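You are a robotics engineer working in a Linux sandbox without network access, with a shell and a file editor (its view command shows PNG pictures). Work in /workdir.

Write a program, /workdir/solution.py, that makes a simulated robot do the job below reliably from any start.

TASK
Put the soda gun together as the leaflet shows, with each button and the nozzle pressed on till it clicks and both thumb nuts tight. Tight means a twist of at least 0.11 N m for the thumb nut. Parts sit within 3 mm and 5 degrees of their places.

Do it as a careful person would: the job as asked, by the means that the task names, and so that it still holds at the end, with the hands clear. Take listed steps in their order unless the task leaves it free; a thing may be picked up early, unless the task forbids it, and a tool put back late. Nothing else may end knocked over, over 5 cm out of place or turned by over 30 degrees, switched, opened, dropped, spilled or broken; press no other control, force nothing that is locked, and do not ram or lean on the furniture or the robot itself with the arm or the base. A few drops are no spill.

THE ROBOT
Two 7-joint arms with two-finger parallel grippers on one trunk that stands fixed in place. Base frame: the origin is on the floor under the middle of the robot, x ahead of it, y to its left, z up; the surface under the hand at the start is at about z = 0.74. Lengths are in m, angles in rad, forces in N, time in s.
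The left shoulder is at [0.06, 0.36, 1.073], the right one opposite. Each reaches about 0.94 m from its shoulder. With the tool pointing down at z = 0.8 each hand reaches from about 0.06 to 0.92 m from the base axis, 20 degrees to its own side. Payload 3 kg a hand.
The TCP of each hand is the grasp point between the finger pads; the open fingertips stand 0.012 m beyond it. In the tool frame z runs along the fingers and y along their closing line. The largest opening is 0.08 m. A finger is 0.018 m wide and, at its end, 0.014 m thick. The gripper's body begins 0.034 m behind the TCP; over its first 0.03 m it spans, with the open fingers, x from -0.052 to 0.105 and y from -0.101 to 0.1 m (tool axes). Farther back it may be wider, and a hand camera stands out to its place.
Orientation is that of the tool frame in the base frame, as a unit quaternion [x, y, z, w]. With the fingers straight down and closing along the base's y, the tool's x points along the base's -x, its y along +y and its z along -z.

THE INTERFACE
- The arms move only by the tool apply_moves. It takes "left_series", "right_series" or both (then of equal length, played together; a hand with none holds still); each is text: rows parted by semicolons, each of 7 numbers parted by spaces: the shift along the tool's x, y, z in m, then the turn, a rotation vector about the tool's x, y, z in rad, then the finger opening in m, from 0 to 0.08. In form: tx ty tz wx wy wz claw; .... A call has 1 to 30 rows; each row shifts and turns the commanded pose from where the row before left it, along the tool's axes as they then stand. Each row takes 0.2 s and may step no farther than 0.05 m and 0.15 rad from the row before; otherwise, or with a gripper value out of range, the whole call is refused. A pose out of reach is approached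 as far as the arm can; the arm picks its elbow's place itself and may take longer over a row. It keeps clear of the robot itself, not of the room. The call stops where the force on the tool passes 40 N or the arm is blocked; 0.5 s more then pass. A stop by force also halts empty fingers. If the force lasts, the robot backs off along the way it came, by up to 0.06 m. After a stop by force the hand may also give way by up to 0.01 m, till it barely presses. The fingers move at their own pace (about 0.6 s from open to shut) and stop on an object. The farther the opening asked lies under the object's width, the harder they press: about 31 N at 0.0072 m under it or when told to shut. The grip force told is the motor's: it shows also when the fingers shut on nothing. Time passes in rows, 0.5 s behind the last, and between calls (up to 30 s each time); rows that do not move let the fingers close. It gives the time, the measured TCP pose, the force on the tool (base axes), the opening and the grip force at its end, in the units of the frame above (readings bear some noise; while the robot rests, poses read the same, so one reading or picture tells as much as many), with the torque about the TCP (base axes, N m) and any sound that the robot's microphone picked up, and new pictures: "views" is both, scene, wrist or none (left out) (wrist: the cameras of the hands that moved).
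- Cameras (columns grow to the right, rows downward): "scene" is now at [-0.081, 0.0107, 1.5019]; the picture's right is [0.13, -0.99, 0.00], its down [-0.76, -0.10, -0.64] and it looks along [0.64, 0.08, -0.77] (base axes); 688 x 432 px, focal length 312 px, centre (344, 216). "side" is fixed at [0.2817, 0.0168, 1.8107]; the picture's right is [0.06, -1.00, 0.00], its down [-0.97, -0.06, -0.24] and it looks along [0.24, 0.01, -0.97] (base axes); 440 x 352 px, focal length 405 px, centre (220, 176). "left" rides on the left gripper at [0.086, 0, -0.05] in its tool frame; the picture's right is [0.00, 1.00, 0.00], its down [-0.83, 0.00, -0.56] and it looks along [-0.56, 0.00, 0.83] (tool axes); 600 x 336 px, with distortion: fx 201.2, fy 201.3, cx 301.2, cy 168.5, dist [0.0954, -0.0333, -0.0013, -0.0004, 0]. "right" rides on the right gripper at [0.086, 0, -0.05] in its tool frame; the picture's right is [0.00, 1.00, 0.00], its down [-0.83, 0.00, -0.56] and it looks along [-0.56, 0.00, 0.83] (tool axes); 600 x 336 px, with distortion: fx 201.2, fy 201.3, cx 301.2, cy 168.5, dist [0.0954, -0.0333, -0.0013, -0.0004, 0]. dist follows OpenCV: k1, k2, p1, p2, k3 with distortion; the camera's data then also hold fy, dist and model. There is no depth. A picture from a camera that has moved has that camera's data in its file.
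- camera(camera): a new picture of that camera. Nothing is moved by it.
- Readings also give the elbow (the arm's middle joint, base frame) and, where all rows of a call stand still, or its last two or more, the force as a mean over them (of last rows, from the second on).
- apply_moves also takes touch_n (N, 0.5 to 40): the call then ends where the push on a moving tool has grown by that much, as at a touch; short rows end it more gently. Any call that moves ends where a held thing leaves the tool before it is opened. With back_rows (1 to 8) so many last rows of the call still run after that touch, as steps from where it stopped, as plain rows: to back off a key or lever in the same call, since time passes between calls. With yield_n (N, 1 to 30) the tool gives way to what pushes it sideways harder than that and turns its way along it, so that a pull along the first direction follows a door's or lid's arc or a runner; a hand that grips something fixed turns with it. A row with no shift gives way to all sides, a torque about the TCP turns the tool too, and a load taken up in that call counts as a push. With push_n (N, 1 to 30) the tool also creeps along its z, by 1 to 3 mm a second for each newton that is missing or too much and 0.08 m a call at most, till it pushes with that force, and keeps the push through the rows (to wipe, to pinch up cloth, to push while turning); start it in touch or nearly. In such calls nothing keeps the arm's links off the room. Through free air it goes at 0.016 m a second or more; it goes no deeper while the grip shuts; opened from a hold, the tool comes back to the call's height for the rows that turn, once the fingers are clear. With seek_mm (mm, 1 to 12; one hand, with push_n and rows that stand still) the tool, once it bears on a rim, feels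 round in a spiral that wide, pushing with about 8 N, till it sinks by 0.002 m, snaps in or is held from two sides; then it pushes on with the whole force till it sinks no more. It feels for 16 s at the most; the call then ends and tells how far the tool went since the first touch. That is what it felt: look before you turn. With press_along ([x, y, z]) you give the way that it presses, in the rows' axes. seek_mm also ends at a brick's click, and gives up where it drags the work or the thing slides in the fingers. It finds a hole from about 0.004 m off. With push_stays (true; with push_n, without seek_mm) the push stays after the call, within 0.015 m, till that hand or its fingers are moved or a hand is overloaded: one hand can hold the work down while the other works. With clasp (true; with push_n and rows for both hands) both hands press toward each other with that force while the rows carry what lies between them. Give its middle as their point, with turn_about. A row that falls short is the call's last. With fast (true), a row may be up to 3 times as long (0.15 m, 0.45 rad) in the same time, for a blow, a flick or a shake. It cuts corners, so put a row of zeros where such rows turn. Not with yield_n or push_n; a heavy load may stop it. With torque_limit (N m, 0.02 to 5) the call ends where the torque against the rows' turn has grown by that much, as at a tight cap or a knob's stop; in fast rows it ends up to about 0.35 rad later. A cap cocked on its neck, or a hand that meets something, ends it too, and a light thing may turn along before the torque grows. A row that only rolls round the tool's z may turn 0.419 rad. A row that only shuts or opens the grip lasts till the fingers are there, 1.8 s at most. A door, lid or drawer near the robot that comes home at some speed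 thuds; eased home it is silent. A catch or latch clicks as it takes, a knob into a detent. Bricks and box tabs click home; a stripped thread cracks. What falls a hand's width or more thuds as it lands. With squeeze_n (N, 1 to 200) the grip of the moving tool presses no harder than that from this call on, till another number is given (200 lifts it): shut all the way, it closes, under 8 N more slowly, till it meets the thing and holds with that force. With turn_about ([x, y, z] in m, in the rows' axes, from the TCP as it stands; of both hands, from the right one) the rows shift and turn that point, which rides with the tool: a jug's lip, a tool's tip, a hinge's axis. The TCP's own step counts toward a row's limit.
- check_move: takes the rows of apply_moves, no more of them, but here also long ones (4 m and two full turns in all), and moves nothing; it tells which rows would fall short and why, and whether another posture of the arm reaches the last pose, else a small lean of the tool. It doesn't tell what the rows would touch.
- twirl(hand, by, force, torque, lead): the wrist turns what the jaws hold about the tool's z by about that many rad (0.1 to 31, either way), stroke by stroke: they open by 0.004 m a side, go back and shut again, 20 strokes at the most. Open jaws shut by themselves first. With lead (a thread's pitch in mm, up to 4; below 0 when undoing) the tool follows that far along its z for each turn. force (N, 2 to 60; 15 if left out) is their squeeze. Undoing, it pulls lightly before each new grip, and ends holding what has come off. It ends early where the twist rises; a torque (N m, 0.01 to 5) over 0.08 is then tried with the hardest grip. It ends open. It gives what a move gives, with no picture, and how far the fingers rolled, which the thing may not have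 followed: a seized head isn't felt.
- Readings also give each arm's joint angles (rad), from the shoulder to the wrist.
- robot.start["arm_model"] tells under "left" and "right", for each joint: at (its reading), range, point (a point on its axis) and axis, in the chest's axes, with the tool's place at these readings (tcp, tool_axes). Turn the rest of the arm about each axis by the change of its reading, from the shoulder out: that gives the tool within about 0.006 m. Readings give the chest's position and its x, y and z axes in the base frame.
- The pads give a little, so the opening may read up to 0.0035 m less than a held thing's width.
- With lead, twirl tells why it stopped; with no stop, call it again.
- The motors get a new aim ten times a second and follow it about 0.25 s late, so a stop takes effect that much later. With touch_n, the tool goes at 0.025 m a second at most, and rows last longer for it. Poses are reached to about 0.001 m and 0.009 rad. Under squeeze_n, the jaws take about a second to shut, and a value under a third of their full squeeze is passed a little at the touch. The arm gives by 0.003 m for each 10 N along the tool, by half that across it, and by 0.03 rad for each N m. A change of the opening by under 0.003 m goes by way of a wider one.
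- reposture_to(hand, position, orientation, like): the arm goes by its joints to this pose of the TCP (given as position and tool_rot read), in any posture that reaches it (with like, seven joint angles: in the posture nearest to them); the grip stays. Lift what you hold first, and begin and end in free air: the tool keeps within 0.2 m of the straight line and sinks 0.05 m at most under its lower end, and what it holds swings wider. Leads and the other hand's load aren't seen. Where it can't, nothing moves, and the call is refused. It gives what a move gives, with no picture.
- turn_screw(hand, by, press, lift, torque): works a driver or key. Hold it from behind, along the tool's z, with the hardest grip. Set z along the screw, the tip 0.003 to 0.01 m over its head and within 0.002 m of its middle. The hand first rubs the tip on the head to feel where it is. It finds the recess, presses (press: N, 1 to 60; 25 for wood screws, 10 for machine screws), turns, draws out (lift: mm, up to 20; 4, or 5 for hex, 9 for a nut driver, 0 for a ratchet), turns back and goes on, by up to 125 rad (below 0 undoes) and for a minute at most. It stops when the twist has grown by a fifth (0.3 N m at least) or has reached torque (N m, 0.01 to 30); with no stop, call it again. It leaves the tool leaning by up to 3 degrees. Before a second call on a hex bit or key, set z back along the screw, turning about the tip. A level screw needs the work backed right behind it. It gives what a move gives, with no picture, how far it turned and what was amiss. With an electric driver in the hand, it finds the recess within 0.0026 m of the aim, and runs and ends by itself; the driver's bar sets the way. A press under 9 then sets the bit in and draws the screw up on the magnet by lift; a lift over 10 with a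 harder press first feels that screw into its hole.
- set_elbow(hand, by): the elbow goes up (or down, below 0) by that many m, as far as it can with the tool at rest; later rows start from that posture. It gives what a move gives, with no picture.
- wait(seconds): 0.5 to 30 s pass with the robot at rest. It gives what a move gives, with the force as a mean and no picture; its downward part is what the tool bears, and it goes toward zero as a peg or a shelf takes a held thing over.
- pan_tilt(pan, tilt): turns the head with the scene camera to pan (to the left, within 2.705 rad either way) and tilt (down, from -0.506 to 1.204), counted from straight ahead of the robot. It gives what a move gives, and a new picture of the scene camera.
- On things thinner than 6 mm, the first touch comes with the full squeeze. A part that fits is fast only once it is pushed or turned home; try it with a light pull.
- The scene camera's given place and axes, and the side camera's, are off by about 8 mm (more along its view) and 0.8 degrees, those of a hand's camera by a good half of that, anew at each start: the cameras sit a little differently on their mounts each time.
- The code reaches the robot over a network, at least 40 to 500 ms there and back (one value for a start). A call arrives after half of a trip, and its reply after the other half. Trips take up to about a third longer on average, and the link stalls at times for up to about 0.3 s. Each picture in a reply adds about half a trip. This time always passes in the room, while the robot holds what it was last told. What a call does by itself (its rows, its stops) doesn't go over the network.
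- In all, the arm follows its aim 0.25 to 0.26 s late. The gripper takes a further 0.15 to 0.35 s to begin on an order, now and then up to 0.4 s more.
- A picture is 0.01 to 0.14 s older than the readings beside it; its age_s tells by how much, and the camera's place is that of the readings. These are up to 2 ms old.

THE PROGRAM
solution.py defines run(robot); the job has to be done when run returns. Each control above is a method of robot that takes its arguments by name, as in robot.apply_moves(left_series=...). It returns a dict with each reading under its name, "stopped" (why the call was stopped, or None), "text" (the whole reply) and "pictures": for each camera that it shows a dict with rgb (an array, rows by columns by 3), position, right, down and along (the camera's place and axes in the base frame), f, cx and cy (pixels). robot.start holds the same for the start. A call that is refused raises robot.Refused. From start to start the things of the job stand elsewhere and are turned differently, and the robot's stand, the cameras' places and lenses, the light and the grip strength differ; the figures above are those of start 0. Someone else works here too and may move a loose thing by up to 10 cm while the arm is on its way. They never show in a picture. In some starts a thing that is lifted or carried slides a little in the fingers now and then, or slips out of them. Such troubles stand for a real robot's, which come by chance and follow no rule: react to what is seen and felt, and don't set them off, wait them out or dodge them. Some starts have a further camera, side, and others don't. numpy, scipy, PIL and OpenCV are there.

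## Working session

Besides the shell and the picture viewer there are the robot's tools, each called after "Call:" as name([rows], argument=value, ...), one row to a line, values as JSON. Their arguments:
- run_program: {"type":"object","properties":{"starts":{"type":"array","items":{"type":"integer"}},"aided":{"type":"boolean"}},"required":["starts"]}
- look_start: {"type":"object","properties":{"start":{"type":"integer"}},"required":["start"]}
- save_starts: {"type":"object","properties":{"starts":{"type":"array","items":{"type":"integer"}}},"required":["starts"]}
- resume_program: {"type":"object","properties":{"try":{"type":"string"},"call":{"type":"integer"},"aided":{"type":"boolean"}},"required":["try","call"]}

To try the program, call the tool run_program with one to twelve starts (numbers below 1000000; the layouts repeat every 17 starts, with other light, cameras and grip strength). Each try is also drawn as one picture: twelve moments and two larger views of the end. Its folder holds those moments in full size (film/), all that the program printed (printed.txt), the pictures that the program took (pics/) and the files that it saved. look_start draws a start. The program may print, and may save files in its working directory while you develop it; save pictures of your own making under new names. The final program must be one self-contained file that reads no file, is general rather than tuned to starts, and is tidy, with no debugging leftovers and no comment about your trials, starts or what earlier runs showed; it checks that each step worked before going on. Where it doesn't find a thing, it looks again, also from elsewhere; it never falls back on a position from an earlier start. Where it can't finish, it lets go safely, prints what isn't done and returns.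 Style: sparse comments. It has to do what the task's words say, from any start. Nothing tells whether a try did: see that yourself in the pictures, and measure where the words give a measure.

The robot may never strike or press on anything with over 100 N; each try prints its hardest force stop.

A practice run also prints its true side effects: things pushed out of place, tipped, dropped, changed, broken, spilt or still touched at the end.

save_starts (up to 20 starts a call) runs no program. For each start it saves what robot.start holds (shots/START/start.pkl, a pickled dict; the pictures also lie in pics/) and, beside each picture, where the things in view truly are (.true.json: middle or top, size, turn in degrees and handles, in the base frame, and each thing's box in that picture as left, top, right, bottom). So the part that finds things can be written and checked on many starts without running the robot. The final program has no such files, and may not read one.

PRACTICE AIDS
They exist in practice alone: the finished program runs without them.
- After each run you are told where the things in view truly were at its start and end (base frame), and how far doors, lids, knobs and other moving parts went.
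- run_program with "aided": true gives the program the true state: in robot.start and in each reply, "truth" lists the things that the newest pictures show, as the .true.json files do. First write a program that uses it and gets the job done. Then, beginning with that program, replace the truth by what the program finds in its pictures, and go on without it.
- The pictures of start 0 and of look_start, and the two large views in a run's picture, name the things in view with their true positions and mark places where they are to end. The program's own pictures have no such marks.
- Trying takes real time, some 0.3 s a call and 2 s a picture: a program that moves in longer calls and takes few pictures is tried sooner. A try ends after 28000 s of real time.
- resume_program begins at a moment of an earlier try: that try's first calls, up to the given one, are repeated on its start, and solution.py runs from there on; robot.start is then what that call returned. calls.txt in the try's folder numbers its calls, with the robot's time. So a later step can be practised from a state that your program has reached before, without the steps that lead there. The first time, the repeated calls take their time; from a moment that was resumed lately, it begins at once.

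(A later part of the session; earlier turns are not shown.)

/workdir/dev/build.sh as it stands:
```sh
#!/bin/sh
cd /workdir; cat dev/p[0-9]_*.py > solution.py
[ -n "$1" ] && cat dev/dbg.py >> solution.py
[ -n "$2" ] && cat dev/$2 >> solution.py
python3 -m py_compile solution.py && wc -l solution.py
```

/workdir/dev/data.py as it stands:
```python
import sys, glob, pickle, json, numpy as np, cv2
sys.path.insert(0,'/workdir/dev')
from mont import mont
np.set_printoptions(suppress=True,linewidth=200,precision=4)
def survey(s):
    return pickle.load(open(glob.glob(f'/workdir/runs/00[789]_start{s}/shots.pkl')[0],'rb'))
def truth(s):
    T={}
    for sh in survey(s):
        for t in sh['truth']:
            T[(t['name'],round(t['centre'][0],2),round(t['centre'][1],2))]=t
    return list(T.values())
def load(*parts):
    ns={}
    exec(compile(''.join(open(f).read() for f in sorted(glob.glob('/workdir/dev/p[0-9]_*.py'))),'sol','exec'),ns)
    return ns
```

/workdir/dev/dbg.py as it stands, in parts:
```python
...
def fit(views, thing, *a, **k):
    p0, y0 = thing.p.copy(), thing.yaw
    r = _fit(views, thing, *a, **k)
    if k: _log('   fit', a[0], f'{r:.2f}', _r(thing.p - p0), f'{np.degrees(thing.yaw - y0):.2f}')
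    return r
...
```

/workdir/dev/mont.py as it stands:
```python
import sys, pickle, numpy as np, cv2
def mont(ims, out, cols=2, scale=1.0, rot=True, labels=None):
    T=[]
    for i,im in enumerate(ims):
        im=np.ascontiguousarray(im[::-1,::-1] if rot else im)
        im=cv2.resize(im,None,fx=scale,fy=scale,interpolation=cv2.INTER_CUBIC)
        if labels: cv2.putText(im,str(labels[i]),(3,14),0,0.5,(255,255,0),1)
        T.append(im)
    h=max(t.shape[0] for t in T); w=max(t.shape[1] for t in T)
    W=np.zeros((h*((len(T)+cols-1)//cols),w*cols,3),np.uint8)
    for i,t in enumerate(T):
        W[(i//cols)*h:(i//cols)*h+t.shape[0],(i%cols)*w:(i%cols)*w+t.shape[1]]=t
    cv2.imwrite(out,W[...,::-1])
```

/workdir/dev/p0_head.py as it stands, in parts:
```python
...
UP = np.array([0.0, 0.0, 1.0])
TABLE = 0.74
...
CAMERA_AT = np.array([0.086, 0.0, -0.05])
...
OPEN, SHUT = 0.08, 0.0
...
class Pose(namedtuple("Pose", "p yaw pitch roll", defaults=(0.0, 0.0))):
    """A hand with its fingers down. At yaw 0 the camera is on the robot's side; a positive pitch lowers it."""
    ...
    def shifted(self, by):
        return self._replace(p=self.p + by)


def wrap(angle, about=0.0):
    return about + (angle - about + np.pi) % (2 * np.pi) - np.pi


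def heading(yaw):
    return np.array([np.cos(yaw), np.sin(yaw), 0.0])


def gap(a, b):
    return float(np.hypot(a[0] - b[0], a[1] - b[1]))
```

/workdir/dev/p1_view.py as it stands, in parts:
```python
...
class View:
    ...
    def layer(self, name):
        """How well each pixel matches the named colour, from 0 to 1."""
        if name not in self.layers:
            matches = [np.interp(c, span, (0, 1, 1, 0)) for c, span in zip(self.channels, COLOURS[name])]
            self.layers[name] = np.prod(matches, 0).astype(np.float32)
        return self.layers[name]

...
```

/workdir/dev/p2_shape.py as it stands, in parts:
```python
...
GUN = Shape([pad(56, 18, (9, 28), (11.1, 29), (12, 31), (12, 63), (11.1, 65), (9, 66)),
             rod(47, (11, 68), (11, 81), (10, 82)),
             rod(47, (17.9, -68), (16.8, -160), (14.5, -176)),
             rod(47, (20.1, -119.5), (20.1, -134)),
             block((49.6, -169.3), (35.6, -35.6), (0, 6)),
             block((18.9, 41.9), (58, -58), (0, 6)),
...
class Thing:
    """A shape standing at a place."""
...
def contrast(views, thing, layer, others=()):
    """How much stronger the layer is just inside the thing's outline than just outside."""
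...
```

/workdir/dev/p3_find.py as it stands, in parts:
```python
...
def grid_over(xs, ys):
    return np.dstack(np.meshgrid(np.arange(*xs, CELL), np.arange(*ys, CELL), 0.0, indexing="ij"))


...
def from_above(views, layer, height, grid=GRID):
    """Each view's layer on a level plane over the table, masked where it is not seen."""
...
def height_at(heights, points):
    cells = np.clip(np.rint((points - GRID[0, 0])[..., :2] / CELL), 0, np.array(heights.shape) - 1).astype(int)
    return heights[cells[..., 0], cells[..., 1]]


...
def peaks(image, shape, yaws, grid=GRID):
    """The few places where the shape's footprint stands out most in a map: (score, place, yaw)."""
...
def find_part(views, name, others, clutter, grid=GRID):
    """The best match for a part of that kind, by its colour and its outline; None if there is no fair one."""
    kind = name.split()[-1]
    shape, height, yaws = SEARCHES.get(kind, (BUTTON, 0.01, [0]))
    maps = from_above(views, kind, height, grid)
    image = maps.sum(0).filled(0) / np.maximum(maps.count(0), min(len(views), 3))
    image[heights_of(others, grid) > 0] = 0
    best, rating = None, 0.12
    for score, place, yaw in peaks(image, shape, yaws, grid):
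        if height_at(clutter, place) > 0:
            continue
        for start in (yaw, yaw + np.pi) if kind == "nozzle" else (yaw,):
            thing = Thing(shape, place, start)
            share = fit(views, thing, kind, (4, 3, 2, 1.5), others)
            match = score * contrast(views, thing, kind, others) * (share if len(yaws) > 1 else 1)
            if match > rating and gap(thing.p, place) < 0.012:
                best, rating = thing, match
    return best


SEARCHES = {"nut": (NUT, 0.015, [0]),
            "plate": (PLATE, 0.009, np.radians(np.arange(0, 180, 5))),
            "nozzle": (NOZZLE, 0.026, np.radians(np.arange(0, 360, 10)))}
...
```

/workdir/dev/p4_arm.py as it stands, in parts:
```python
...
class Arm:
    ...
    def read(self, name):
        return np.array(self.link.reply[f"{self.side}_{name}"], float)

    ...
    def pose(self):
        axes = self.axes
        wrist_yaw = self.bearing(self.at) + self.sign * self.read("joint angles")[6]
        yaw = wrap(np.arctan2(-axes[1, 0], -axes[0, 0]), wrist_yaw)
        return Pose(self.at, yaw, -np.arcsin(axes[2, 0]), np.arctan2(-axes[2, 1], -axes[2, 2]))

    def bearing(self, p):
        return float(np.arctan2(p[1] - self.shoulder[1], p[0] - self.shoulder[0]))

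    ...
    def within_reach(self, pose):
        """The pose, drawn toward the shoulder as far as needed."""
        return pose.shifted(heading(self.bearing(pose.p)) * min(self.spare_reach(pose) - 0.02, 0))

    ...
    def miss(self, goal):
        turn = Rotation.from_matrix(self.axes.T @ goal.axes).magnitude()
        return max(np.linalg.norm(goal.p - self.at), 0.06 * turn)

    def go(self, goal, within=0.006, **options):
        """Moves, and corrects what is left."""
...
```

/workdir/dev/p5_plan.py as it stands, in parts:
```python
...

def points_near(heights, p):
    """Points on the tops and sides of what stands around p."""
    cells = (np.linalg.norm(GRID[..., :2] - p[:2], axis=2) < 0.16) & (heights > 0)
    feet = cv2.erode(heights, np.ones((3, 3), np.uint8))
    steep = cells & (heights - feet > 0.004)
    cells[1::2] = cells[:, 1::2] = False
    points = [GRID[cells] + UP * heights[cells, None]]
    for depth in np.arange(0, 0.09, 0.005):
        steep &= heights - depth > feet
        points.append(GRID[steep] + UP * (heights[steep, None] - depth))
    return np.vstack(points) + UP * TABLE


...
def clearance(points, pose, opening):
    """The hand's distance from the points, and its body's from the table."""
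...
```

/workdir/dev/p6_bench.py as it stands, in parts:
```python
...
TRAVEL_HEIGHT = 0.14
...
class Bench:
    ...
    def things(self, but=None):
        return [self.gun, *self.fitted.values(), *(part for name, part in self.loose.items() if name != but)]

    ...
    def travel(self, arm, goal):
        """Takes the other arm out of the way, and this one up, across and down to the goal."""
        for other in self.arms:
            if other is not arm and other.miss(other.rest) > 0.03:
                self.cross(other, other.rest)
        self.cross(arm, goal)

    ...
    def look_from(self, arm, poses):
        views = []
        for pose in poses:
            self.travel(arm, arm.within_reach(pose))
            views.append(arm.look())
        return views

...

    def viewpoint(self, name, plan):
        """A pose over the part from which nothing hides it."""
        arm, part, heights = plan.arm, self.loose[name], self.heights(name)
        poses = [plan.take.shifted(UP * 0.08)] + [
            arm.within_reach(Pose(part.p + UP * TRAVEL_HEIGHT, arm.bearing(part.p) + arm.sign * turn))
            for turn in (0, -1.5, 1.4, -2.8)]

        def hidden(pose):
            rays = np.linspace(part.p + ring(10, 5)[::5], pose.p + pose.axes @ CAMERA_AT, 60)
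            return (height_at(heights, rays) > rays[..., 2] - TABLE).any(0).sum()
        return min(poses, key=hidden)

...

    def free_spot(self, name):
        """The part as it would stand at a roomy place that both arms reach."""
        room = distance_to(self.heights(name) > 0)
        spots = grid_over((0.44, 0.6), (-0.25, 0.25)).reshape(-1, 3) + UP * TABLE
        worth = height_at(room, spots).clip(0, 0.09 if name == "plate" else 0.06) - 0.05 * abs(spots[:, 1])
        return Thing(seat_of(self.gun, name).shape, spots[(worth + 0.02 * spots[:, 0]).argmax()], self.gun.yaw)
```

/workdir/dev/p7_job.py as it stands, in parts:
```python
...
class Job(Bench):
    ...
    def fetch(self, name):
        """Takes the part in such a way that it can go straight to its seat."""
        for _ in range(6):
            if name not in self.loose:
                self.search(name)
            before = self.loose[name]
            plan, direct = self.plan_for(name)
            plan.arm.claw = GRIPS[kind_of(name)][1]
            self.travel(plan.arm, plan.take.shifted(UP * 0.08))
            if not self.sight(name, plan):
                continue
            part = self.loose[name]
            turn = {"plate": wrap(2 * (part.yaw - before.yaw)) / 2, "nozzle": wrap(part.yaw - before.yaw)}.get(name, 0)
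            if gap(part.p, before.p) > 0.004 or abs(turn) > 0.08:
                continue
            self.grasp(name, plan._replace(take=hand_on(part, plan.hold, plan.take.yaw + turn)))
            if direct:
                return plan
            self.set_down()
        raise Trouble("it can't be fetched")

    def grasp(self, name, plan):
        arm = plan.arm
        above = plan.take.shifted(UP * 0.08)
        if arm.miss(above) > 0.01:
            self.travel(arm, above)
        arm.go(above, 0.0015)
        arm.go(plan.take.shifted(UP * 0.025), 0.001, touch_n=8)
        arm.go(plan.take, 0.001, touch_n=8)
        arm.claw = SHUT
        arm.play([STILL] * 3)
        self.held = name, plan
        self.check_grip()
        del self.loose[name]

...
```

```bash
cd /workdir; f=runs/012_start17/log.txt; grep -n -E '^(<<|!!)' $f | cut -c1-230 | head -40; echo; awk '/>> grasp red/,/>> plan_for green/' $f | cut -c1-220; awk '/>> mount_plate/,/>> plan_for front/' $f | cut -c1-220;  awk '/>> mount_nut front/,/>> plan_for rear/' $f | cut -c1-220
```

```text
53:<< take_stock {'nozzle': [683.3, 230.5], 'plate': [461.2, -128.8], 'red': [603.5, 222.3], 'green': [582.9, 318.0], 'blue': [397.7, 191.3], 'yellow': [609.0, 161.9], 'white': [566.6, -19.1], 'orange': [759.9, 128.4], 'front nut'
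54:<< learn gun [682.1, 20.0, 740.0] 90.05 mounts [[0.3, -2.8, 9.0, -8.4, 0.1, -4.9, 18.3], [-1.2, 1.1, -4.2, -2.1, -1.6, 4.4, -62.2]]
56:<< plan_for cost 0.02 left (0.0, 0.0165, 0.0, 0.0, 0.0) take [603.5, 222.3, 16.5] 5.75 put [695.1, 46.0, 84.0] 5.50 direct True
63:<< sight True [604.0, 222.5, 740.0]
82:<< plan_for cost 0.00 left (0.0, 0.0165, 0.0, 0.0, 0.0) take [582.9, 318.0, 16.5] 5.90 put [695.1, 20.0, 84.0] 5.50 direct True
91:<< sight True [583.6, 317.9, 740.0]
113:<< plan_for cost 0.00 right (0.0, 0.0165, 0.0, 0.0, 0.0) take [397.7, 191.3, 16.5] 1.40 put [695.2, -6.0, 84.0] 7.07 direct True
123:<< sight True [398.1, 191.9, 740.0]
140:<< plan_for cost 0.01 left (0.0, 0.0165, 0.0, 0.0, 0.0) take [609.0, 161.9, 16.5] 6.21 put [669.1, 46.0, 84.0] 5.50 direct True
150:<< sight True [609.8, 161.1, 740.0]
172:<< plan_for cost 0.02 left (0.0, 0.0165, 0.0, 0.0, 0.0) take [566.6, -19.1, 16.5] 6.01 put [669.1, 20.0, 84.0] 5.50 direct True
181:<< sight True [567.3, -19.3, 740.0]
200:<< plan_for cost 0.05 left (0.0, 0.0165, 0.0, 0.0, 0.0) take [759.9, 128.4, 16.5] -0.10 put [669.2, -6.0, 84.0] 5.50 direct True
209:<< sight True [760.1, 128.2, 740.0]
230:<< plan_for cost 0.02 right (0.0, 0.015, 0.0, 0.0, 0.0) take [461.2, -128.8, 15.0] 0.77 put [682.1, 20.0, 81.0] 1.57 direct True
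240:<< sight True [461.2, -128.7, 740.0]
264:<< plan_for cost 0.00 left (0.0, 0.0195, 0.0, 0.0, 0.0) take [503.0, 138.8, 19.5] 5.58 put [682.1, 75.0, 94.5] 5.59 direct True
274:<< sight True [503.3, 138.8, 740.0]
294:<< plan_for cost 0.06 left (0.0, 0.0195, 0.0, 0.0, 0.0) take [597.4, -77.2, 19.5] -0.07 put [682.2, -35.0, 94.5] 5.41 direct True
302:<< sight False 
324:<< take_stock {'nozzle': [681.5, 234.0], 'rear nut': [597.5, -77.1]}
326:<< plan_for cost 0.06 left (0.0, 0.0195, 0.0, 0.0, 0.0) take [597.5, -77.1, 19.5] -0.14 put [682.2, -35.0, 94.5] 5.41 direct True
333:<< sight True [601.9, -77.7, 740.0]
335:<< plan_for cost 0.07 left (0.0, 0.0195, 0.0, 0.0, 0.0) take [601.9, -77.7, 19.5] 6.20 put [682.2, -35.0, 94.5] 5.41 direct True
342:<< sight True [601.3, -77.1, 740.0]
362:<< plan_for cost 0.33 left (0.003, 0.0325, 0.36, 0.0, 0.0) take [681.9, 232.9, 32.5] 5.06 put [682.1, 113.7, 54.0] 4.71 direct True
370:<< sight False 
392:<< take_stock {'nozzle': [681.5, 234.0]}
394:<< plan_for cost 0.33 left (0.003, 0.0325, 0.36, 0.0, 0.0) take [681.9, 232.8, 32.5] 5.06 put [682.1, 113.7, 54.0] 4.71 direct True
401:<< sight False 
423:<< take_stock {'nozzle': [681.3, 234.0]}
425:<< plan_for cost 0.33 left (0.003, 0.0325, 0.36, 0.0, 0.0) take [681.8, 232.8, 32.5] 5.06 put [682.1, 113.7, 54.0] 4.71 direct True
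432:<< sight False 
454:<< take_stock {'nozzle': [681.5, 234.0]}
456:<< plan_for cost 0.33 left (0.003, 0.0325, 0.36, 0.0, 0.0) take [681.9, 232.8, 32.5] 5.06 put [682.1, 113.7, 54.0] 4.71 direct True
463:<< sight False 
485:<< take_stock {'nozzle': [681.4, 234.0]}
487:<< plan_for cost 0.33 left (0.003, 0.0325, 0.36, 0.0, 0.0) take [681.8, 232.9, 32.5] 5.06 put [682.1, 113.7, 54.0] 4.71 direct True
494:<< sight False 
516:<< take_stock {'nozzle': [681.5, 234.1]}

>> grasp red
#43 t107 l apply 2  p[604.8, 222.0, 96.1] F[0.8, -0.2, 0.5] w31.6  
#44 t110 l apply 3 {'touch_n': 8} p[603.1, 222.5, 40.8] F[-0.1, 0.1, -0.3] w31.6  
#45 t111 l apply 2 {'touch_n': 8} p[603.9, 222.4, 41.5] F[0.0, 0.6, -0.4] w31.6  
#46 t112 l apply 2 {'touch_n': 8} p[605.3, 224.6, 17.6] F[1.1, -0.2, -0.8] w31.6  
#47 t114 l apply 2 {'touch_n': 8} p[604.3, 221.8, 16.3] F[-0.3, -0.1, 0.8] w31.6  
#48 t115 l apply 3  p[604.3, 221.9, 16.3] F[1.1, -0.3, -0.8] w14.8  
>> mount_button red
#49 t117 l apply 5  p[603.7, 221.4, 138.8] F[0.2, 0.7, -0.2] w14.8  
#50 t119 l apply 8  p[695.6, 43.6, 136.6] F[-1.0, -0.5, 0.6] w14.8  
#51 t120 l apply 2  p[695.9, 46.1, 116.0] F[0.0, -0.9, 0.7] w14.8  
#52 t121 l apply 2 {'touch_n': 6} p[695.8, 45.9, 104.5] F[0.4, 0.3, -0.4] w14.8  
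#53 t122 l apply 2 {'touch_n': 6} p[695.9, 46.0, 94.6] F[0.4, -0.1, 0.4] w14.8  
#54 t123 l apply 2 {'touch_n': 6} p[695.3, 46.1, 96.0] F[-0.9, -0.2, -0.1] w14.8  
#55 t126 l apply 3 {'push_n': 20, 'seek_mm': 4, 'press_along': [0.0013, 0.0007, 1.0]} p[696.1, 45.9, 82.8] F[0.6, -0.2, -0.6] w14.8 {'the left tool went since the first touch': [0.0005, -0.0003, -0.0016], 'heard': 'snap'
#56 t127 l apply 3  p[696.2, 45.9, 83.2] F[0.0, -0.5, -1.1] w21.7  
#57 t128 l apply 3  p[696.1, 46.8, 123.1] F[0.9, 0.4, -0.1] w21.7  
>> plan_for green
>> mount_plate plate
#183 t329 r apply 5  p[462.3, -130.5, 140.1] F[-0.3, 0.9, -0.3] w57.7  
#184 t333 r apply 14  p[684.7, 19.3, 139.2] F[0.1, -0.6, -1.0] w57.7  
#185 t334 r apply 2  p[683.4, 19.9, 129.9] F[-0.1, -0.7, 0.2] w57.7  
#186 t334 r apply 1 {'views': 'wrist'} p[683.4, 20.0, 130.1] F[-0.3, 0.6, -0.1] w57.7  
   truth button plate [0.683, 0.02, 0.86] tilt 0 yaw 90.0
   fit plate 0.87 [0.3, 0.2, -0.6] 0.20
#187 t336 r apply 2 {'touch_n': 6} p[681.5, 19.7, 102.6] F[0.3, 0.0, -1.4] w57.7  
#188 t337 r apply 2 {'touch_n': 6} p[683.8, 19.9, 103.1] F[0.0, -1.0, -1.1] w57.7  
#189 t338 r apply 2 {'touch_n': 6} p[682.8, 20.2, 104.1] F[-1.1, -0.4, -0.5] w57.7  
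#190 t339 r apply 2 {'touch_n': 6} p[682.6, 19.0, 102.8] F[0.2, -0.6, -1.7] w57.7  
#191 t341 r apply 4 {'touch_n': 5} p[683.2, 19.6, 80.6] F[-1.0, 0.9, 3.0] w57.7  
#192 t342 r apply 3  p[683.2, 19.6, 80.6] F[0.1, -0.1, 3.8] w57.7  
#193 t343 r apply 3  p[683.1, 19.6, 80.7] F[0.6, 0.0, 0.2] w57.7  
#194 t345 r apply 3  p[683.1, 19.6, 80.7] F[-0.3, 0.5, -0.3] w71.8  
#195 t346 r apply 3  p[683.9, 20.1, 120.3] F[0.0, 0.8, -0.4] w71.8  
>> plan_for front nut
>> mount_nut front nut
#208 t371 l apply 5  p[502.9, 139.4, 140.3] F[0.3, 0.7, -0.5] w20.8  
#209 t373 l apply 6  p[683.9, 76.2, 141.0] F[-0.7, -0.1, -0.9] w20.8  
#210 t374 l apply 2  p[681.6, 73.4, 124.1] F[-0.7, 0.6, -0.1] w20.8  
#211 t375 l apply 2 {'touch_n': 6} p[682.3, 75.1, 104.1] F[0.3, -1.0, -0.4] w20.8  
#212 t376 l apply 2 {'touch_n': 6} p[682.4, 75.3, 105.3] F[-0.3, -0.2, 0.5] w20.8  
#213 t381 l apply 3 {'push_n': 8, 'seek_mm': 3, 'press_along': [0.0003, -0.0022, 1.0]} p[683.0, 75.1, 99.3] F[0.6, 0.2, 0.6] w20.8 {'the left tool went since the first touch': [0.0, 0.0, 0.0]} ank and bears again, or is 
#214 t432 l twirl 1 {'by': 15, 'force': 15, 'torque': 0.14, 'lead': 0.8} p[682.4, 75.4, 98.2] F[-0.2, 1.3, -0.2] w34.0 {'fingers rolled': 14.992, 'strokes': 6} 
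#215 t491 l twirl 1 {'by': 15, 'force': 15, 'torque': 0.14, 'lead': 0.8} p[683.3, 75.7, 97.2] F[0.4, -0.6, 0.0] w32.9 {'fingers rolled': 14.992, 'strokes': 6} 
#216 t551 l twirl 1 {'by': 15, 'force': 15, 'torque': 0.14, 'lead': 0.8} p[682.9, 75.1, 98.9] F[0.3, -0.6, -0.1] w32.9 {'fingers rolled': 8.779, 'strokes': 8} the twist at the wrist rose to the torque asked for
#217 t563 l twirl 1 {'by': 15, 'force': 15, 'torque': 0.14, 'lead': 0.8} p[682.7, 75.0, 98.9] F[0.2, -0.2, 0.3] w32.9 {'fingers rolled': 0.017, 'strokes': 2} the twist at the wrist rose to the torque asked for
#218 t564 l apply 3  p[683.4, 74.6, 138.0] F[-0.3, -0.1, 0.7] w38.3  
>> plan_for rear nut
```

```bash
cd /workdir; cat >> dev/data.py <<'EOF'
def run_views(name):
    f=glob.glob(f'/workdir/runs/{name}*/views.pkl')[0]
    return pickle.load(open(f,'rb'))
def view_at(S,D,n):
    e=[v for v in D['views'] if v['n']<=n][-1]
    return S['View'](e['pic'],e['width'],D['mounts'][e['side']]),e
def draw(S,v,things,im=None,col=(0,255,0),k=1):
    im=cv2.resize(np.uint8(v.rgb if im is None else im),None,fx=k,fy=k,interpolation=cv2.INTER_CUBIC)
    for t in things:
        for p in S['outline'](v,t)[1]:
            cv2.circle(im,tuple(int(round(x)) for x in (p+.5)*k-.5),0,col,-1)
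    return im
EOF
cat > dev/t15.py <<'EOF'
from data import *
S=load(); globals().update(S)
D=run_views('012')
import re
log=open('runs/012_start17/log.txt').read().split('\n')
ns=[]
for i,l in enumerate(log):
    if l.startswith('<< sight'):
        j=i
        while not log[j].startswith('#'): j-=1
        ns.append(int(log[j].split()[0][1:]))
ims=[]
for n,k in ((ns[8],'nut'),(ns[9],'nut'),(ns[11],'nozzle'),(ns[4],'white')):
    v,e=view_at(S,D,n)
    ims+= [np.uint8(v.rgb), np.uint8(v.layer(k)*255)[...,None].repeat(3,2)]
print(ns)
mont(ims,'v/a.png',2,1.2)
EOF
python3 dev/t15.py
```

```text
[42, 63, 88, 108, 132, 153, 177, 202, 223, 247, 252, 273, 297, 321, 345, 369, 393, 417, 441, 465, 489, 513, 537, 561, 585, 609, 633, 657, 681, 705, 729, 753, 777, 801, 825]
```

View /workdir/v/a.png

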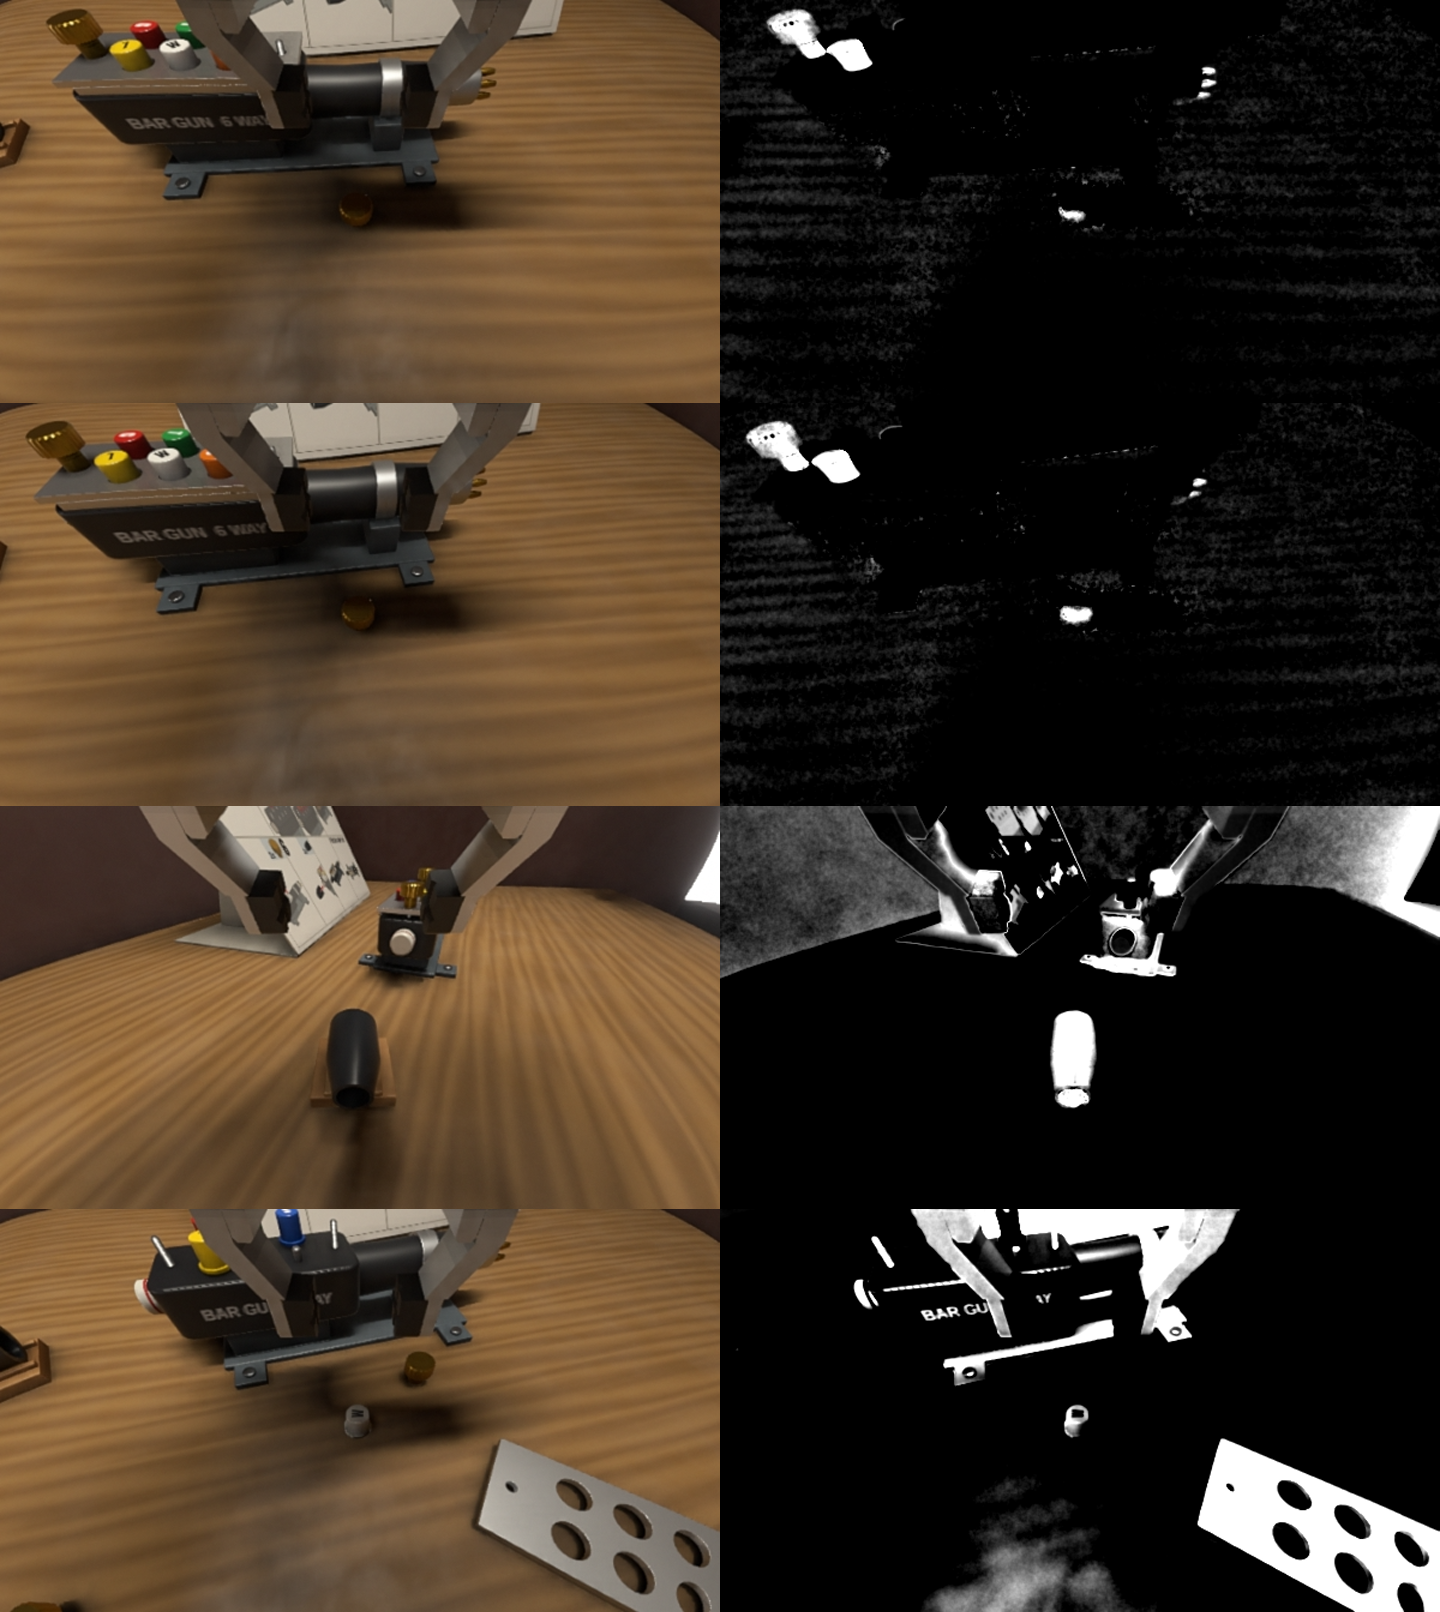

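```bash
cd /workdir; cat > dev/t16.py <<'EOF'
from data import *
S=load(); globals().update(S)
D=run_views('012')
gun=Thing(GUN,*D['gun'])
v,e=view_at(S,D,297)
x,y=.6815,.234
grid=grid_over((x-.1,x+.1),(y-.1,y+.1))
shape,h,yaws=SEARCHES['nozzle']
maps=from_above([v],'nozzle',h,grid); image=maps.sum(0).filled(0)
ts=[]
for score,place,yaw in peaks(image,shape,yaws,grid):
    for st in (yaw,yaw+np.pi):
        t=Thing(shape,place,st); sh=fit([v],t,'nozzle',(4,3,2,1.5),[gun])
        print(round(score,2),place,round(st,2),t.p,round(t.yaw,2),round(sh,2),contrast([v],t,'nozzle',[gun]),height_at(D['clutter'],place))
        ts.append(t)
print([t for t in e['truth'] if 'nozzle' in t['name']])
k=3
im=draw(S,v,ts[:2],k=k)[k*50:k*200,k*220:k*400]
v2,_=view_at(S,D,223)
cv2.imwrite('v/a.png',np.hstack([im,cv2.resize(np.uint8(image*255),(450,450))[...,None].repeat(3,2)])[...,::-1])
for r in range(150,175,3): print(r,v2.rgb[r,303].astype(int),v2.rgb[r,270].astype(int),end=' | ')
EOF
python3 dev/t16.py
```

```text
0.69 [0.6875 0.22   0.74  ] 1.92 [0.6861 0.2222 0.74  ] 2.02 0.29 0.18557744 0.0
0.69 [0.6875 0.22   0.74  ] 5.06 [0.6877 0.2184 0.74  ] 4.98 0.36 0.2079321 0.0
[{'name': 'nozzle', 'centre': [0.682, 0.234, 0.765], 'size': [0.031, 0.031, 0.054], 'yaw': -167.0, 'tilt': 90, 'foot_top_z': [0.75, 0.781]}, {'name': 'nozzle rest', 'centre': [0.686, 0.226, 0.747], 'size': [0.05, 0.05, 0.014], 'yaw': -69.0, 'tilt': 0, 'foot_top_z': [0.74, 0.754]}]
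150 [50 26  2] [24 14  6] | 153 [63 40  9] [20 10  4] | 156 [44 27  3] [19 10  4] | 159 [34 20  1] [20 10  5] | 162 [27 13  2] [22 12  5] | 165 [24  9  1] [21 11  4] | 168 [23  9  0] [19 10  4] | 171 [24  9  1] [16  8  3] | 174 [22  8  0] [19  9  3] | 
```

View /workdir/v/a.png

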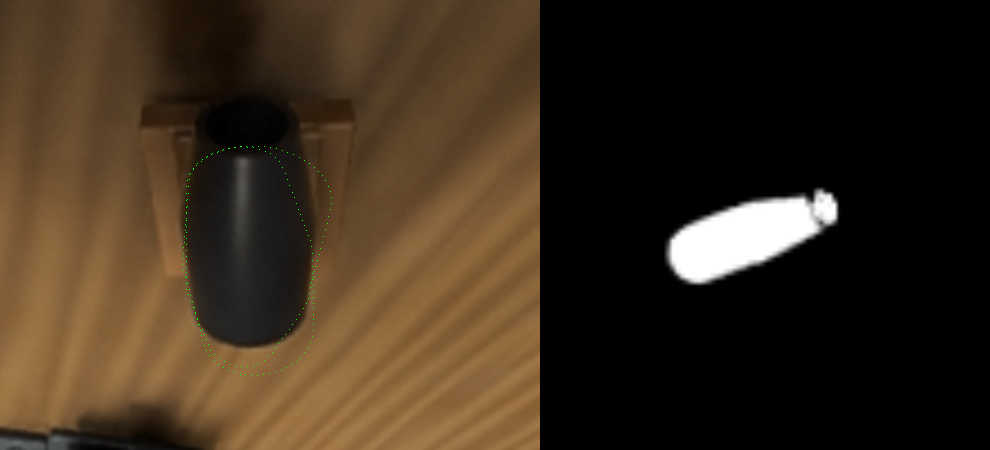

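```bash
cd /workdir; python3 - <<'EOF'
s=open('dev/p6_bench.py').read()
a=s.index('    def viewpoint('); b=s.index('    def free_spot')
s=s[:a]+'''    def viewpoints(self, arm, p, yaw):
        """Two poses with the camera over the place and the hand's shadow beside it, the last one near that yaw."""
        points, poses = points_near(self.clutter, p, 0.3), []
        for turn in np.arange(-2.8, 1.5, 0.35):
            way = arm.bearing(p) + arm.sign * turn
            poses.append(arm.within_reach(Pose(p * [1, 1, 0] + heading(way) * 0.08 + UP * (TABLE + TRAVEL_HEIGHT), way, -0.35)))

        def cost(pose, turn):
            eye = pose.p + pose.axes @ CAMERA_AT
            return abs(turn) + 20 * gap(eye, p) + 100 * max(0.02 - clearance(points, pose, OPEN), 0) * 10
        last = min(poses, key=lambda pose: cost(pose, wrap(pose.yaw - yaw)))
        return [min(poses, key=lambda pose: cost(pose, abs(pose.yaw - last.yaw) - 1.75)), last]

    def sight(self, name, plan):
        """Looks at the part from close by, and notes where it is now."""
        x, y, _ = place = self.loose.pop(name).p
        views = self.look_from(plan.arm, self.viewpoints(plan.arm, place, plan.take.yaw))
        for span in (0.1 if name in ("plate", "nozzle") else 0.03, 0.2):
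            part = find_part(views, name, self.things(), self.clutter, grid_over((x - span, x + span), (y - span, y + span)))
            if part is not None:
                self.loose[name] = part
                return True
        return False

'''+s[b:]
open('dev/p6_bench.py','w').write(s)
s=open('dev/p5_plan.py').read()
s=s.replace("def points_near(heights, p):","def points_near(heights, p, radius=0.16):").replace("axis=2) < 0.16)","axis=2) < radius)")
open('dev/p5_plan.py','w').write(s)
s=open('dev/p3_find.py').read()
s=s.replace("share = fit(views, thing, kind, (4, 3, 2, 1.5), others)","share = fit(views, thing, kind, (6, 4, 3, 2, 1.5), others)")
open('dev/p3_find.py','w').write(s)
s=open('dev/p7_job.py').read()
s=s.replace("            self.travel(plan.arm, plan.take.shifted(UP * 0.08))\n","")
s=s.replace('''        above = plan.take.shifted(UP * 0.08)
        if arm.miss(above) > 0.01:
            self.travel(arm, above)
        arm.go(above, 0.0015)
''','''        self.travel(arm, plan.take.shifted(UP * 0.08))
''')
open('dev/p7_job.py','w').write(s)
EOF
dev/build.sh dbg
cat > dev/brief.sh <<'EOF'
#!/bin/sh
# troubles and relays of runs
for d in /workdir/runs/$1*; do echo "== $d $(tail -n 1 $d/calls.txt)"; grep -n -E '^!!|direct False|sight False|>> search' $d/log.txt | cut -c1-${2:-170} | head -${3:-14}; done
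EOF
chmod +x dev/brief.sh
```

```text
1048 solution.py
```

Call:
run_program(starts=[17,18,20,25], aided=true)

```text
start 17: the program ran to its end; ended at 218 s after 105 calls; force stops 0; side effects: none; picture: runs/013_start17/film.png
truly, at the start (base frame, m): button plate middle [0.462, -0.129, 0.744], turned 44.0 degrees; red button middle [0.605, 0.223, 0.748], turned -165.0 degrees; green button middle [0.584, 0.318, 0.748], turned -169.0 degrees; blue button middle [0.399, 0.192, 0.748], turned -44.0 degrees; yellow button middle [0.61, 0.161, 0.748], turned 143.0 degrees; white button middle [0.568, -0.019, 0.748], turned -17.0 degrees; orange button middle [0.761, 0.128, 0.748], turned 58.0 degrees; thumb nut middle [0.504, 0.139, 0.75], turned 176.0 degrees; thumb nut middle [0.598, -0.077, 0.75], turned 75.0 degrees; nozzle middle [0.682, 0.234, 0.765], turned -167.0 degrees; nozzle rest middle [0.686, 0.226, 0.747], turned -69.0 degrees; yellow dasher middle [0.573, 0.493, 0.776], turned 90.0 degrees; dust cap middle [0.658, 0.505, 0.75], turned 90.0 degrees; red dasher middle [0.573, 0.551, 0.776], turned 90.0 degrees; leaflet middle [0.932, -0.13, 0.873], turned -86.0 degrees; dust cap middle [0.718, 0.505, 0.75], turned 90.0 degrees
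truly, at the end (base frame, m): button plate middle [0.462, -0.129, 0.744], turned 44.0 degrees; red button middle [0.696, 0.046, 0.816], turned 179.0 degrees; green button middle [0.696, 0.02, 0.816], turned 171.0 degrees; blue button middle [0.399, 0.192, 0.748], turned -44.0 degrees; yellow button middle [0.61, 0.161, 0.748], turned 143.0 degrees; white button middle [0.568, -0.019, 0.748], turned -17.0 degrees; orange button middle [0.761, 0.128, 0.748], turned 58.0 degrees; thumb nut middle [0.504, 0.139, 0.75], turned 176.0 degrees; thumb nut middle [0.598, -0.077, 0.75], turned 75.0 degrees; nozzle middle [0.682, 0.234, 0.765], turned -167.0 degrees; yellow dasher middle [0.573, 0.493, 0.776], turned 90.0 degrees; red dasher middle [0.573, 0.551, 0.776], turned 90.0 degrees; drying block middle [0.573, 0.58, 0.75], turned -90.0 degrees; purple dasher middle [0.573, 0.609, 0.776], turned 90.0 degrees
blue: the right arm does not reach [0.409 0.262 0.88 ]
blue: the right arm does not reach [ 0.52 -0.25  1.03]
blue: the right arm does not reach [ 0.52 -0.25  1.03]
blue: the right arm does not reach [ 0.52 -0.25  1.03]
Not done: blue, yellow, white, orange, plate, front nut, rear nut, nozzle
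gun [682.1, 19.9] 90.03 cpu 28

start 18: the program ran to its end; ended at 284 s after 114 calls; force stops 0; side effects: none; picture: runs/013_start18/film.png
truly, at the start (base frame, m): button plate middle [0.523, -0.072, 0.744], turned -104.0 degrees; red button middle [0.812, 0.089, 0.748], turned -119.0 degrees; green button middle [0.773, -0.012, 0.748], turned 149.0 degrees; blue button middle [0.743, 0.054, 0.748], turned -155.0 degrees; yellow button middle [0.642, -0.214, 0.748], turned 104.0 degrees; white button middle [0.627, 0.223, 0.748], turned -12.0 degrees; orange button middle [0.834, 0.174, 0.748], turned -106.0 degrees; thumb nut middle [0.699, -0.001, 0.75], turned 116.0 degrees; thumb nut middle [0.629, -0.16, 0.75], turned 161.0 degrees; nozzle middle [0.715, 0.156, 0.765], turned -168.0 degrees; nozzle rest middle [0.718, 0.148, 0.747], turned -70.0 degrees; yellow dasher middle [0.623, 0.343, 0.776], turned 90.0 degrees; dust cap middle [0.708, 0.355, 0.75], turned 90.0 degrees; dust cap middle [0.768, 0.355, 0.75], turned 90.0 degrees; red dasher middle [0.623, 0.401, 0.776], turned 90.0 degrees
truly, at the end (base frame, m): button plate middle [0.523, -0.072, 0.744], turned -104.0 degrees; red button middle [0.812, 0.089, 0.748], turned -119.0 degrees; green button middle [0.773, -0.012, 0.748], turned 149.0 degrees; blue button middle [0.743, 0.054, 0.748], turned -155.0 degrees; yellow button middle [0.642, -0.214, 0.748], turned 104.0 degrees; white button middle [0.627, 0.223, 0.748], turned -12.0 degrees; orange button middle [0.834, 0.174, 0.748], turned -106.0 degrees; thumb nut middle [0.699, -0.001, 0.75], turned 116.0 degrees; thumb nut middle [0.629, -0.16, 0.75], turned 161.0 degrees; nozzle middle [0.715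, 0.156, 0.765], turned -168.0 degrees; red dasher middle [0.623, 0.401, 0.776], turned 90.0 degrees; yellow dasher middle [0.623, 0.343, 0.776], turned 90.0 degrees; purple dasher middle [0.623, 0.459, 0.776], turned 90.0 degrees; drying block middle [0.623, 0.43, 0.75], turned -90.0 degrees; green dasher middle [0.623, 0.517, 0.776], turned 90.0 degrees
red: the left arm does not reach [0.801 0.171 0.88 ]
red: the left arm does not reach [0.801 0.17  0.88 ]
red: the left arm does not reach [0.801 0.17  0.88 ]
red: the left arm does not reach [0.8  0.17 0.88]
Not done: red, green, blue, yellow, white, orange, plate, front nut, rear nut, nozzle
gun [733.3, -130.5] 89.95 cpu 56

start 20: the program ran to its end; ended at 1023 s after 436 calls; force stops 0; side effects: none; picture: runs/013_start20/film.png
truly, at the start (base frame, m): button plate middle [0.577, -0.021, 0.744], turned -23.0 degrees; red button middle [0.848, 0.22, 0.748], turned 34.0 degrees; green button middle [0.576, 0.141, 0.748], turned -97.0 degrees; blue button middle [0.692, 0.071, 0.748], turned 176.0 degrees; yellow button middle [0.669, 0.286, 0.748], turned -98.0 degrees; white button middle [0.853, 0.344, 0.748], turned -116.0 degrees; orange button middle [0.733, 0.154, 0.748], turned -53.0 degrees; thumb nut middle [0.683, 0.154, 0.75], turned -160.0 degrees; thumb nut middle [0.614, -0.304, 0.75], turned 64.0 degrees; nozzle middle [0.761, 0.242, 0.765], turned -164.0 degrees; nozzle rest middle [0.765, 0.234, 0.747], turned -67.0 degrees; yellow dasher middle [0.673, 0.493, 0.776], turned 90.0 degrees
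truly, at the end (base frame, m): button plate middle [0.783, 0.021, 0.81], turned -90.0 degrees; red button middle [0.796, 0.046, 0.816], turned 25.0 degrees; green button middle [0.796, 0.02, 0.816], turned -103.0 degrees; blue button middle [0.796, -0.006, 0.816], turned 173.0 degrees; yellow button middle [0.77, 0.046, 0.816], turned -121.0 degrees; white button middle [0.77, 0.02, 0.816], turned -146.0 degrees; orange button middle [0.77, -0.006, 0.816], turned -71.0 degrees; thumb nut middle [0.683, 0.154, 0.75], turned -160.0 degrees; thumb nut middle [0.614, -0.304, 0.75], turned 64.0 degrees; nozzle middle [0.761, 0.242, 0.765], turned -164.0 degrees
red: the left arm does not reach [0.822 0.3   0.88 ]
plate: the left arm was stopped: stopped in row 5 (left hand): the held thing left the tool; the commanded pose is now the measured one
plate: the left arm was stopped: stopped in row 2 (left hand): the force on the tool changed by as much as was asked; the commanded pose now lies on the row's line, as far along as the tool got
front nut: it can't be fetched
front nut: the right arm was stopped: stopped in row 5 (right hand): the arm was blocked; the commanded pose is now the measured one
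front nut: the right arm was stopped: stopped in row 5 (right hand): the arm was blocked; the commanded pose is now the measured one
front nut: the right arm was stopped: stopped in row 5 (right hand): the arm was blocked; the commanded pose is now the measured one
Not done: front nut, rear nut, nozzle
gun [782.8, 20.4] 90.05 cpu 88

start 25: the program crashed; ended at 619 s after 254 calls; force stops 0; side effects: none; picture: runs/013_start25/film.png
truly, at the start (base frame, m): button plate middle [0.561, -0.222, 0.744], turned 126.0 degrees; red button middle [0.678, 0.044, 0.748], turned 122.0 degrees; green button middle [0.459, 0.004, 0.748], turned -177.0 degrees; blue button middle [0.418, 0.092, 0.748], turned 64.0 degrees; yellow button middle [0.411, 0.006, 0.748], turned -11.0 degrees; white button middle [0.551, -0.006, 0.748], turned 54.0 degrees; orange button middle [0.532, 0.202, 0.748], turned 87.0 degrees; thumb nut middle [0.646, 0.003, 0.75], turned 99.0 degrees; thumb nut middle [0.539, -0.094, 0.75], turned 24.0 degrees; nozzle middle [0.611, 0.149, 0.765], turned -163.0 degrees; nozzle rest middle [0.615, 0.141, 0.747], turned -66.0 degrees; yellow dasher middle [0.573, 0.393, 0.776], turned 90.0 degrees; dust cap middle [0.658, 0.405, 0.75], turned 90.0 degrees; red dasher middle [0.573, 0.451, 0.776], turned 90.0 degrees; dust cap middle [0.718, 0.405, 0.75], turned 90.0 degrees; drying block middle [0.573, 0.48, 0.75], turned -90.0 degrees
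truly, at the end (base frame, m): button plate middle [0.561, -0.222, 0.744], turned 126.0 degrees; red button middle [0.696, -0.054, 0.816], turned 126.0 degrees; green button middle [0.696, -0.08, 0.816], turned -154.0 degrees; blue button middle [0.696, -0.106, 0.816], turned 34.0 degrees; yellow button middle [0.67, -0.054, 0.816], turned -27.0 degrees; white button middle [0.67, -0.08, 0.816], turned 68.0 degrees; orange button middle [0.532, 0.202, 0.748], turned 87.0 degrees; thumb nut middle [0.646, 0.003, 0.75], turned 99.0 degrees; thumb nut middle [0.539, -0.094, 0.75], turned 24.0 degrees; nozzle middle [0.611, 0.149, 0.765], turned -163.0 degrees; yellow dasher middle [0.573, 0.393, 0.776], turned 90.0 degrees; red dasher middle [0.573, 0.451, 0.776], turned 90.0 degrees; purple dasher middle [0.573, 0.509, 0.776], turned 90.0 degrees; drying block middle [0.573, 0.48, 0.75], turned -90.0 degrees; green dasher middle [0.573, 0.567, 0.776], turned 90.0 degrees; dust cap middle [0.658, 0.405, 0.75], turned 90.0 degrees
blue: it did not click
orange: the right arm does not reach [0.487 0.247 0.88 ]
orange: the right arm does not reach [0.487 0.246 0.88 ]
orange: the right arm does not reach [0.487 0.247 0.88 ]
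orange: the right arm does not reach [0.487 0.247 0.88 ]
gun [683.8, -79.5] 89.97 cpu 54
Traceback (most recent call last):
  File "solution.py", line 1044, in run
    _run(robot)
    ~~~~^^^^^^^
  File "solution.py", line 978, in run
    job.cross(arm, arm.rest)
    ~~~~~~~~~^^^^^^^^^^^^^^^
  File "solution.py", line 727, in cross
    arm.go(pose)
    ~~~~~~^^^^^^
  File "solution.py", line 534, in go
    self.move(goal, **options)
    ~~~~~~~~~^^^^^^^^^^^^^^^^^
  File "solution.py", line 523, in move
    raise Trouble(f"the {self.side} arm was stopped: {stopped}")
<run_path>.Trouble: the right arm was stopped: stopped in row 27 (right hand): the arm was blocked (forearm on something outside); the commanded pose is now the measured one
```

```bash
cd /workdir; ctx(){ grep -m${3:-1} -B$2 -A${4:-3} -E "$5" runs/$1/log.txt | cut -c1-260; echo ---; }; ctx 013_start17 12 1 8 '^!!'; ctx 013_start18 8 1 1 '^!!';  ctx 013_start25 4 1 1 '^!! mount'; ctx 013_start20 9 1 3 'left the tool'; grep -n -E "fit plate|truth button plate" runs/013_start20/log.txt
```

```text
>> plan_for blue
<< plan_for cost 0.00 right (0.0, 0.0165, 0.0, 0.0, 0.0) take [397.8, 191.6, 16.5] 1.39 put [695.1, -6.1, 84.0] 7.07 direct True
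>> sight blue
#78 t178 l apply 2  p[697.3, 20.3, 139.7] F[0.9, 1.3, 0.0] w21.5  
#79 t182 l apply 21  p[340.6, 379.8, 318.2] F[-0.1, 0.9, 0.1] w21.5  
#80 t189 r apply 30  p[323.5, 49.8, 184.7] F[-0.4, 0.6, -0.1] w32.6  
#81 t192 r apply 11  p[320.0, 193.5, 140.5] F[-0.2, -0.2, 0.3] w32.6  
#82 t193 r apply 1 {'views': 'wrist'} p[320.0, 193.4, 140.6] F[-0.4, 0.8, 0.0] w32.6  
   truth green button [0.696, 0.02, 0.816] tilt 0 yaw 171.0
#83 t194 r apply 17  p[349.4, 215.4, 140.0] F[-0.2, -0.3, -0.1] w32.6  
#84 t195 r apply 12  p[349.2, 215.6, 140.1] F[-0.1, 0.1, 0.6] w32.6  
#85 t196 r apply 12  p[349.2, 215.6, 140.1] F[-0.1, 0.6, 0.3] w32.6  
!! sight the right arm does not reach [0.409 0.262 0.88 ]
>> recover
>> search blue
#86 t197 r apply 30  p[352.3, 208.6, 142.3] F[0.0, -0.1, 0.2] w32.6  
#87 t198 r apply 4  p[351.8, 208.5, 142.3] F[0.2, 0.6, -0.1] w32.6  
#88 t198 r apply 30  p[351.7, 207.6, 142.5] F[-0.5, 0.0, 0.4] w32.6  
#89 t199 r apply 3  p[351.8, 207.7, 142.6] F[0.9, 0.6, 0.1] w32.6  
#90 t200 r apply 30  p[351.8, 207.7, 142.6] F[-0.6, 0.0, 0.6] w32.6  
#91 t201 r apply 3  p[351.8, 207.7, 142.6] F[-1.1, -0.4, 0.2] w32.6  
---
>> plan_for red
<< plan_for cost 0.38 left (0.0, 0.0177, 0.3, 0.0, 0.3) take [811.2, 87.6, 17.7] 0.19 put [745.3, -103.5, 85.2] 5.50 direct True
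>> sight red
#38 t107 l apply 15  p[772.4, 18.7, 141.2] F[-0.3, 0.6, 0.6] w32.1  
#39 t108 l apply 1 {'views': 'wrist'} p[772.5, 18.7, 141.4] F[-0.3, 1.4, 0.0] w32.1  
#40 t109 l apply 28  p[775.3, 36.9, 139.1] F[0.0, 0.0, -0.1] w32.1  
#41 t110 l apply 25  p[774.8, 38.9, 138.7] F[-0.4, 0.1, 0.4] w32.1  
#42 t111 l apply 25  p[774.7, 39.9, 139.1] F[-0.9, -1.3, -0.3] w32.1  
!! sight the left arm does not reach [0.801 0.171 0.88 ]
>> recover
---
#96 t247 r apply 2  p[696.1, -104.9, 112.4] F[0.3, 0.3, 0.9] w14.7  
#97 t248 r apply 2 {'touch_n': 6} p[694.8, -106.0, 102.6] F[-0.6, 0.1, 0.6] w14.7  
#98 t250 r apply 2 {'touch_n': 6} p[695.8, -105.3, 94.6] F[0.6, -0.2, 0.7] w14.7  
#99 t253 r apply 3 {'push_n': 20, 'seek_mm': 4, 'press_along': [0.0056, -0.0046, 1.0]} p[695.8, -105.8, 84.5] F[0.7, 0.3, 1.1] w14.8 {'the right tool went since the first touch': [0.0, 0.0, -0.0013]} ank and bears again, or is held from two sides; the commande
!! mount_button it did not click
>> recover
---
<< sight True [576.5, -21.1, 740.0]
>> grasp plate
#189 t445 l apply 8  p[540.6, -6.6, 142.3] F[-0.3, -0.7, -0.6] w79.6  
#190 t446 l apply 3  p[540.3, -6.8, 94.8] F[0.1, -0.3, -0.4] w79.6  
#191 t449 l apply 3 {'touch_n': 8} p[538.8, -6.6, 38.7] F[-0.1, 0.1, -0.5] w79.6  
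#192 t451 l apply 2 {'touch_n': 8} p[539.9, -5.9, 39.8] F[0.4, 0.1, -0.3] w79.6  
#193 t453 l apply 2 {'touch_n': 8} p[540.1, -6.4, 15.4] F[-0.4, -0.1, -0.9] w79.6  
#194 t454 l apply 3  p[540.1, -6.3, 15.4] F[0.3, 0.5, 1.4] w57.5  
>> mount_plate plate
#195 t457 l apply 5  p[541.2, -5.5, 139.1] F[-0.3, 0.4, 0.6] w0.0  ow 5 (left hand): the held thing left the tool; the commanded pose is now the measured one
!! mount_plate the left arm was stopped: stopped in row 5 (left hand): the held thing left the tool; the commanded pose is now the measured one
>> recover
>> search plate
---
5:   truth button plate [0.577, -0.021, 0.744] tilt 0 yaw -23.0
275:   truth button plate [0.575, -0.023, 0.744] tilt 0 yaw -19.0
316:   truth button plate [0.522, -0.064, 0.744] tilt 0 yaw -24.0
341:   truth button plate [0.783, 0.02, 0.86] tilt 0 yaw -90.0
342:   fit plate 0.67 [0.2, -0.9, -0.1] -0.24
354:   truth button plate [0.783, 0.021, 0.81] tilt 0 yaw -90.0
```

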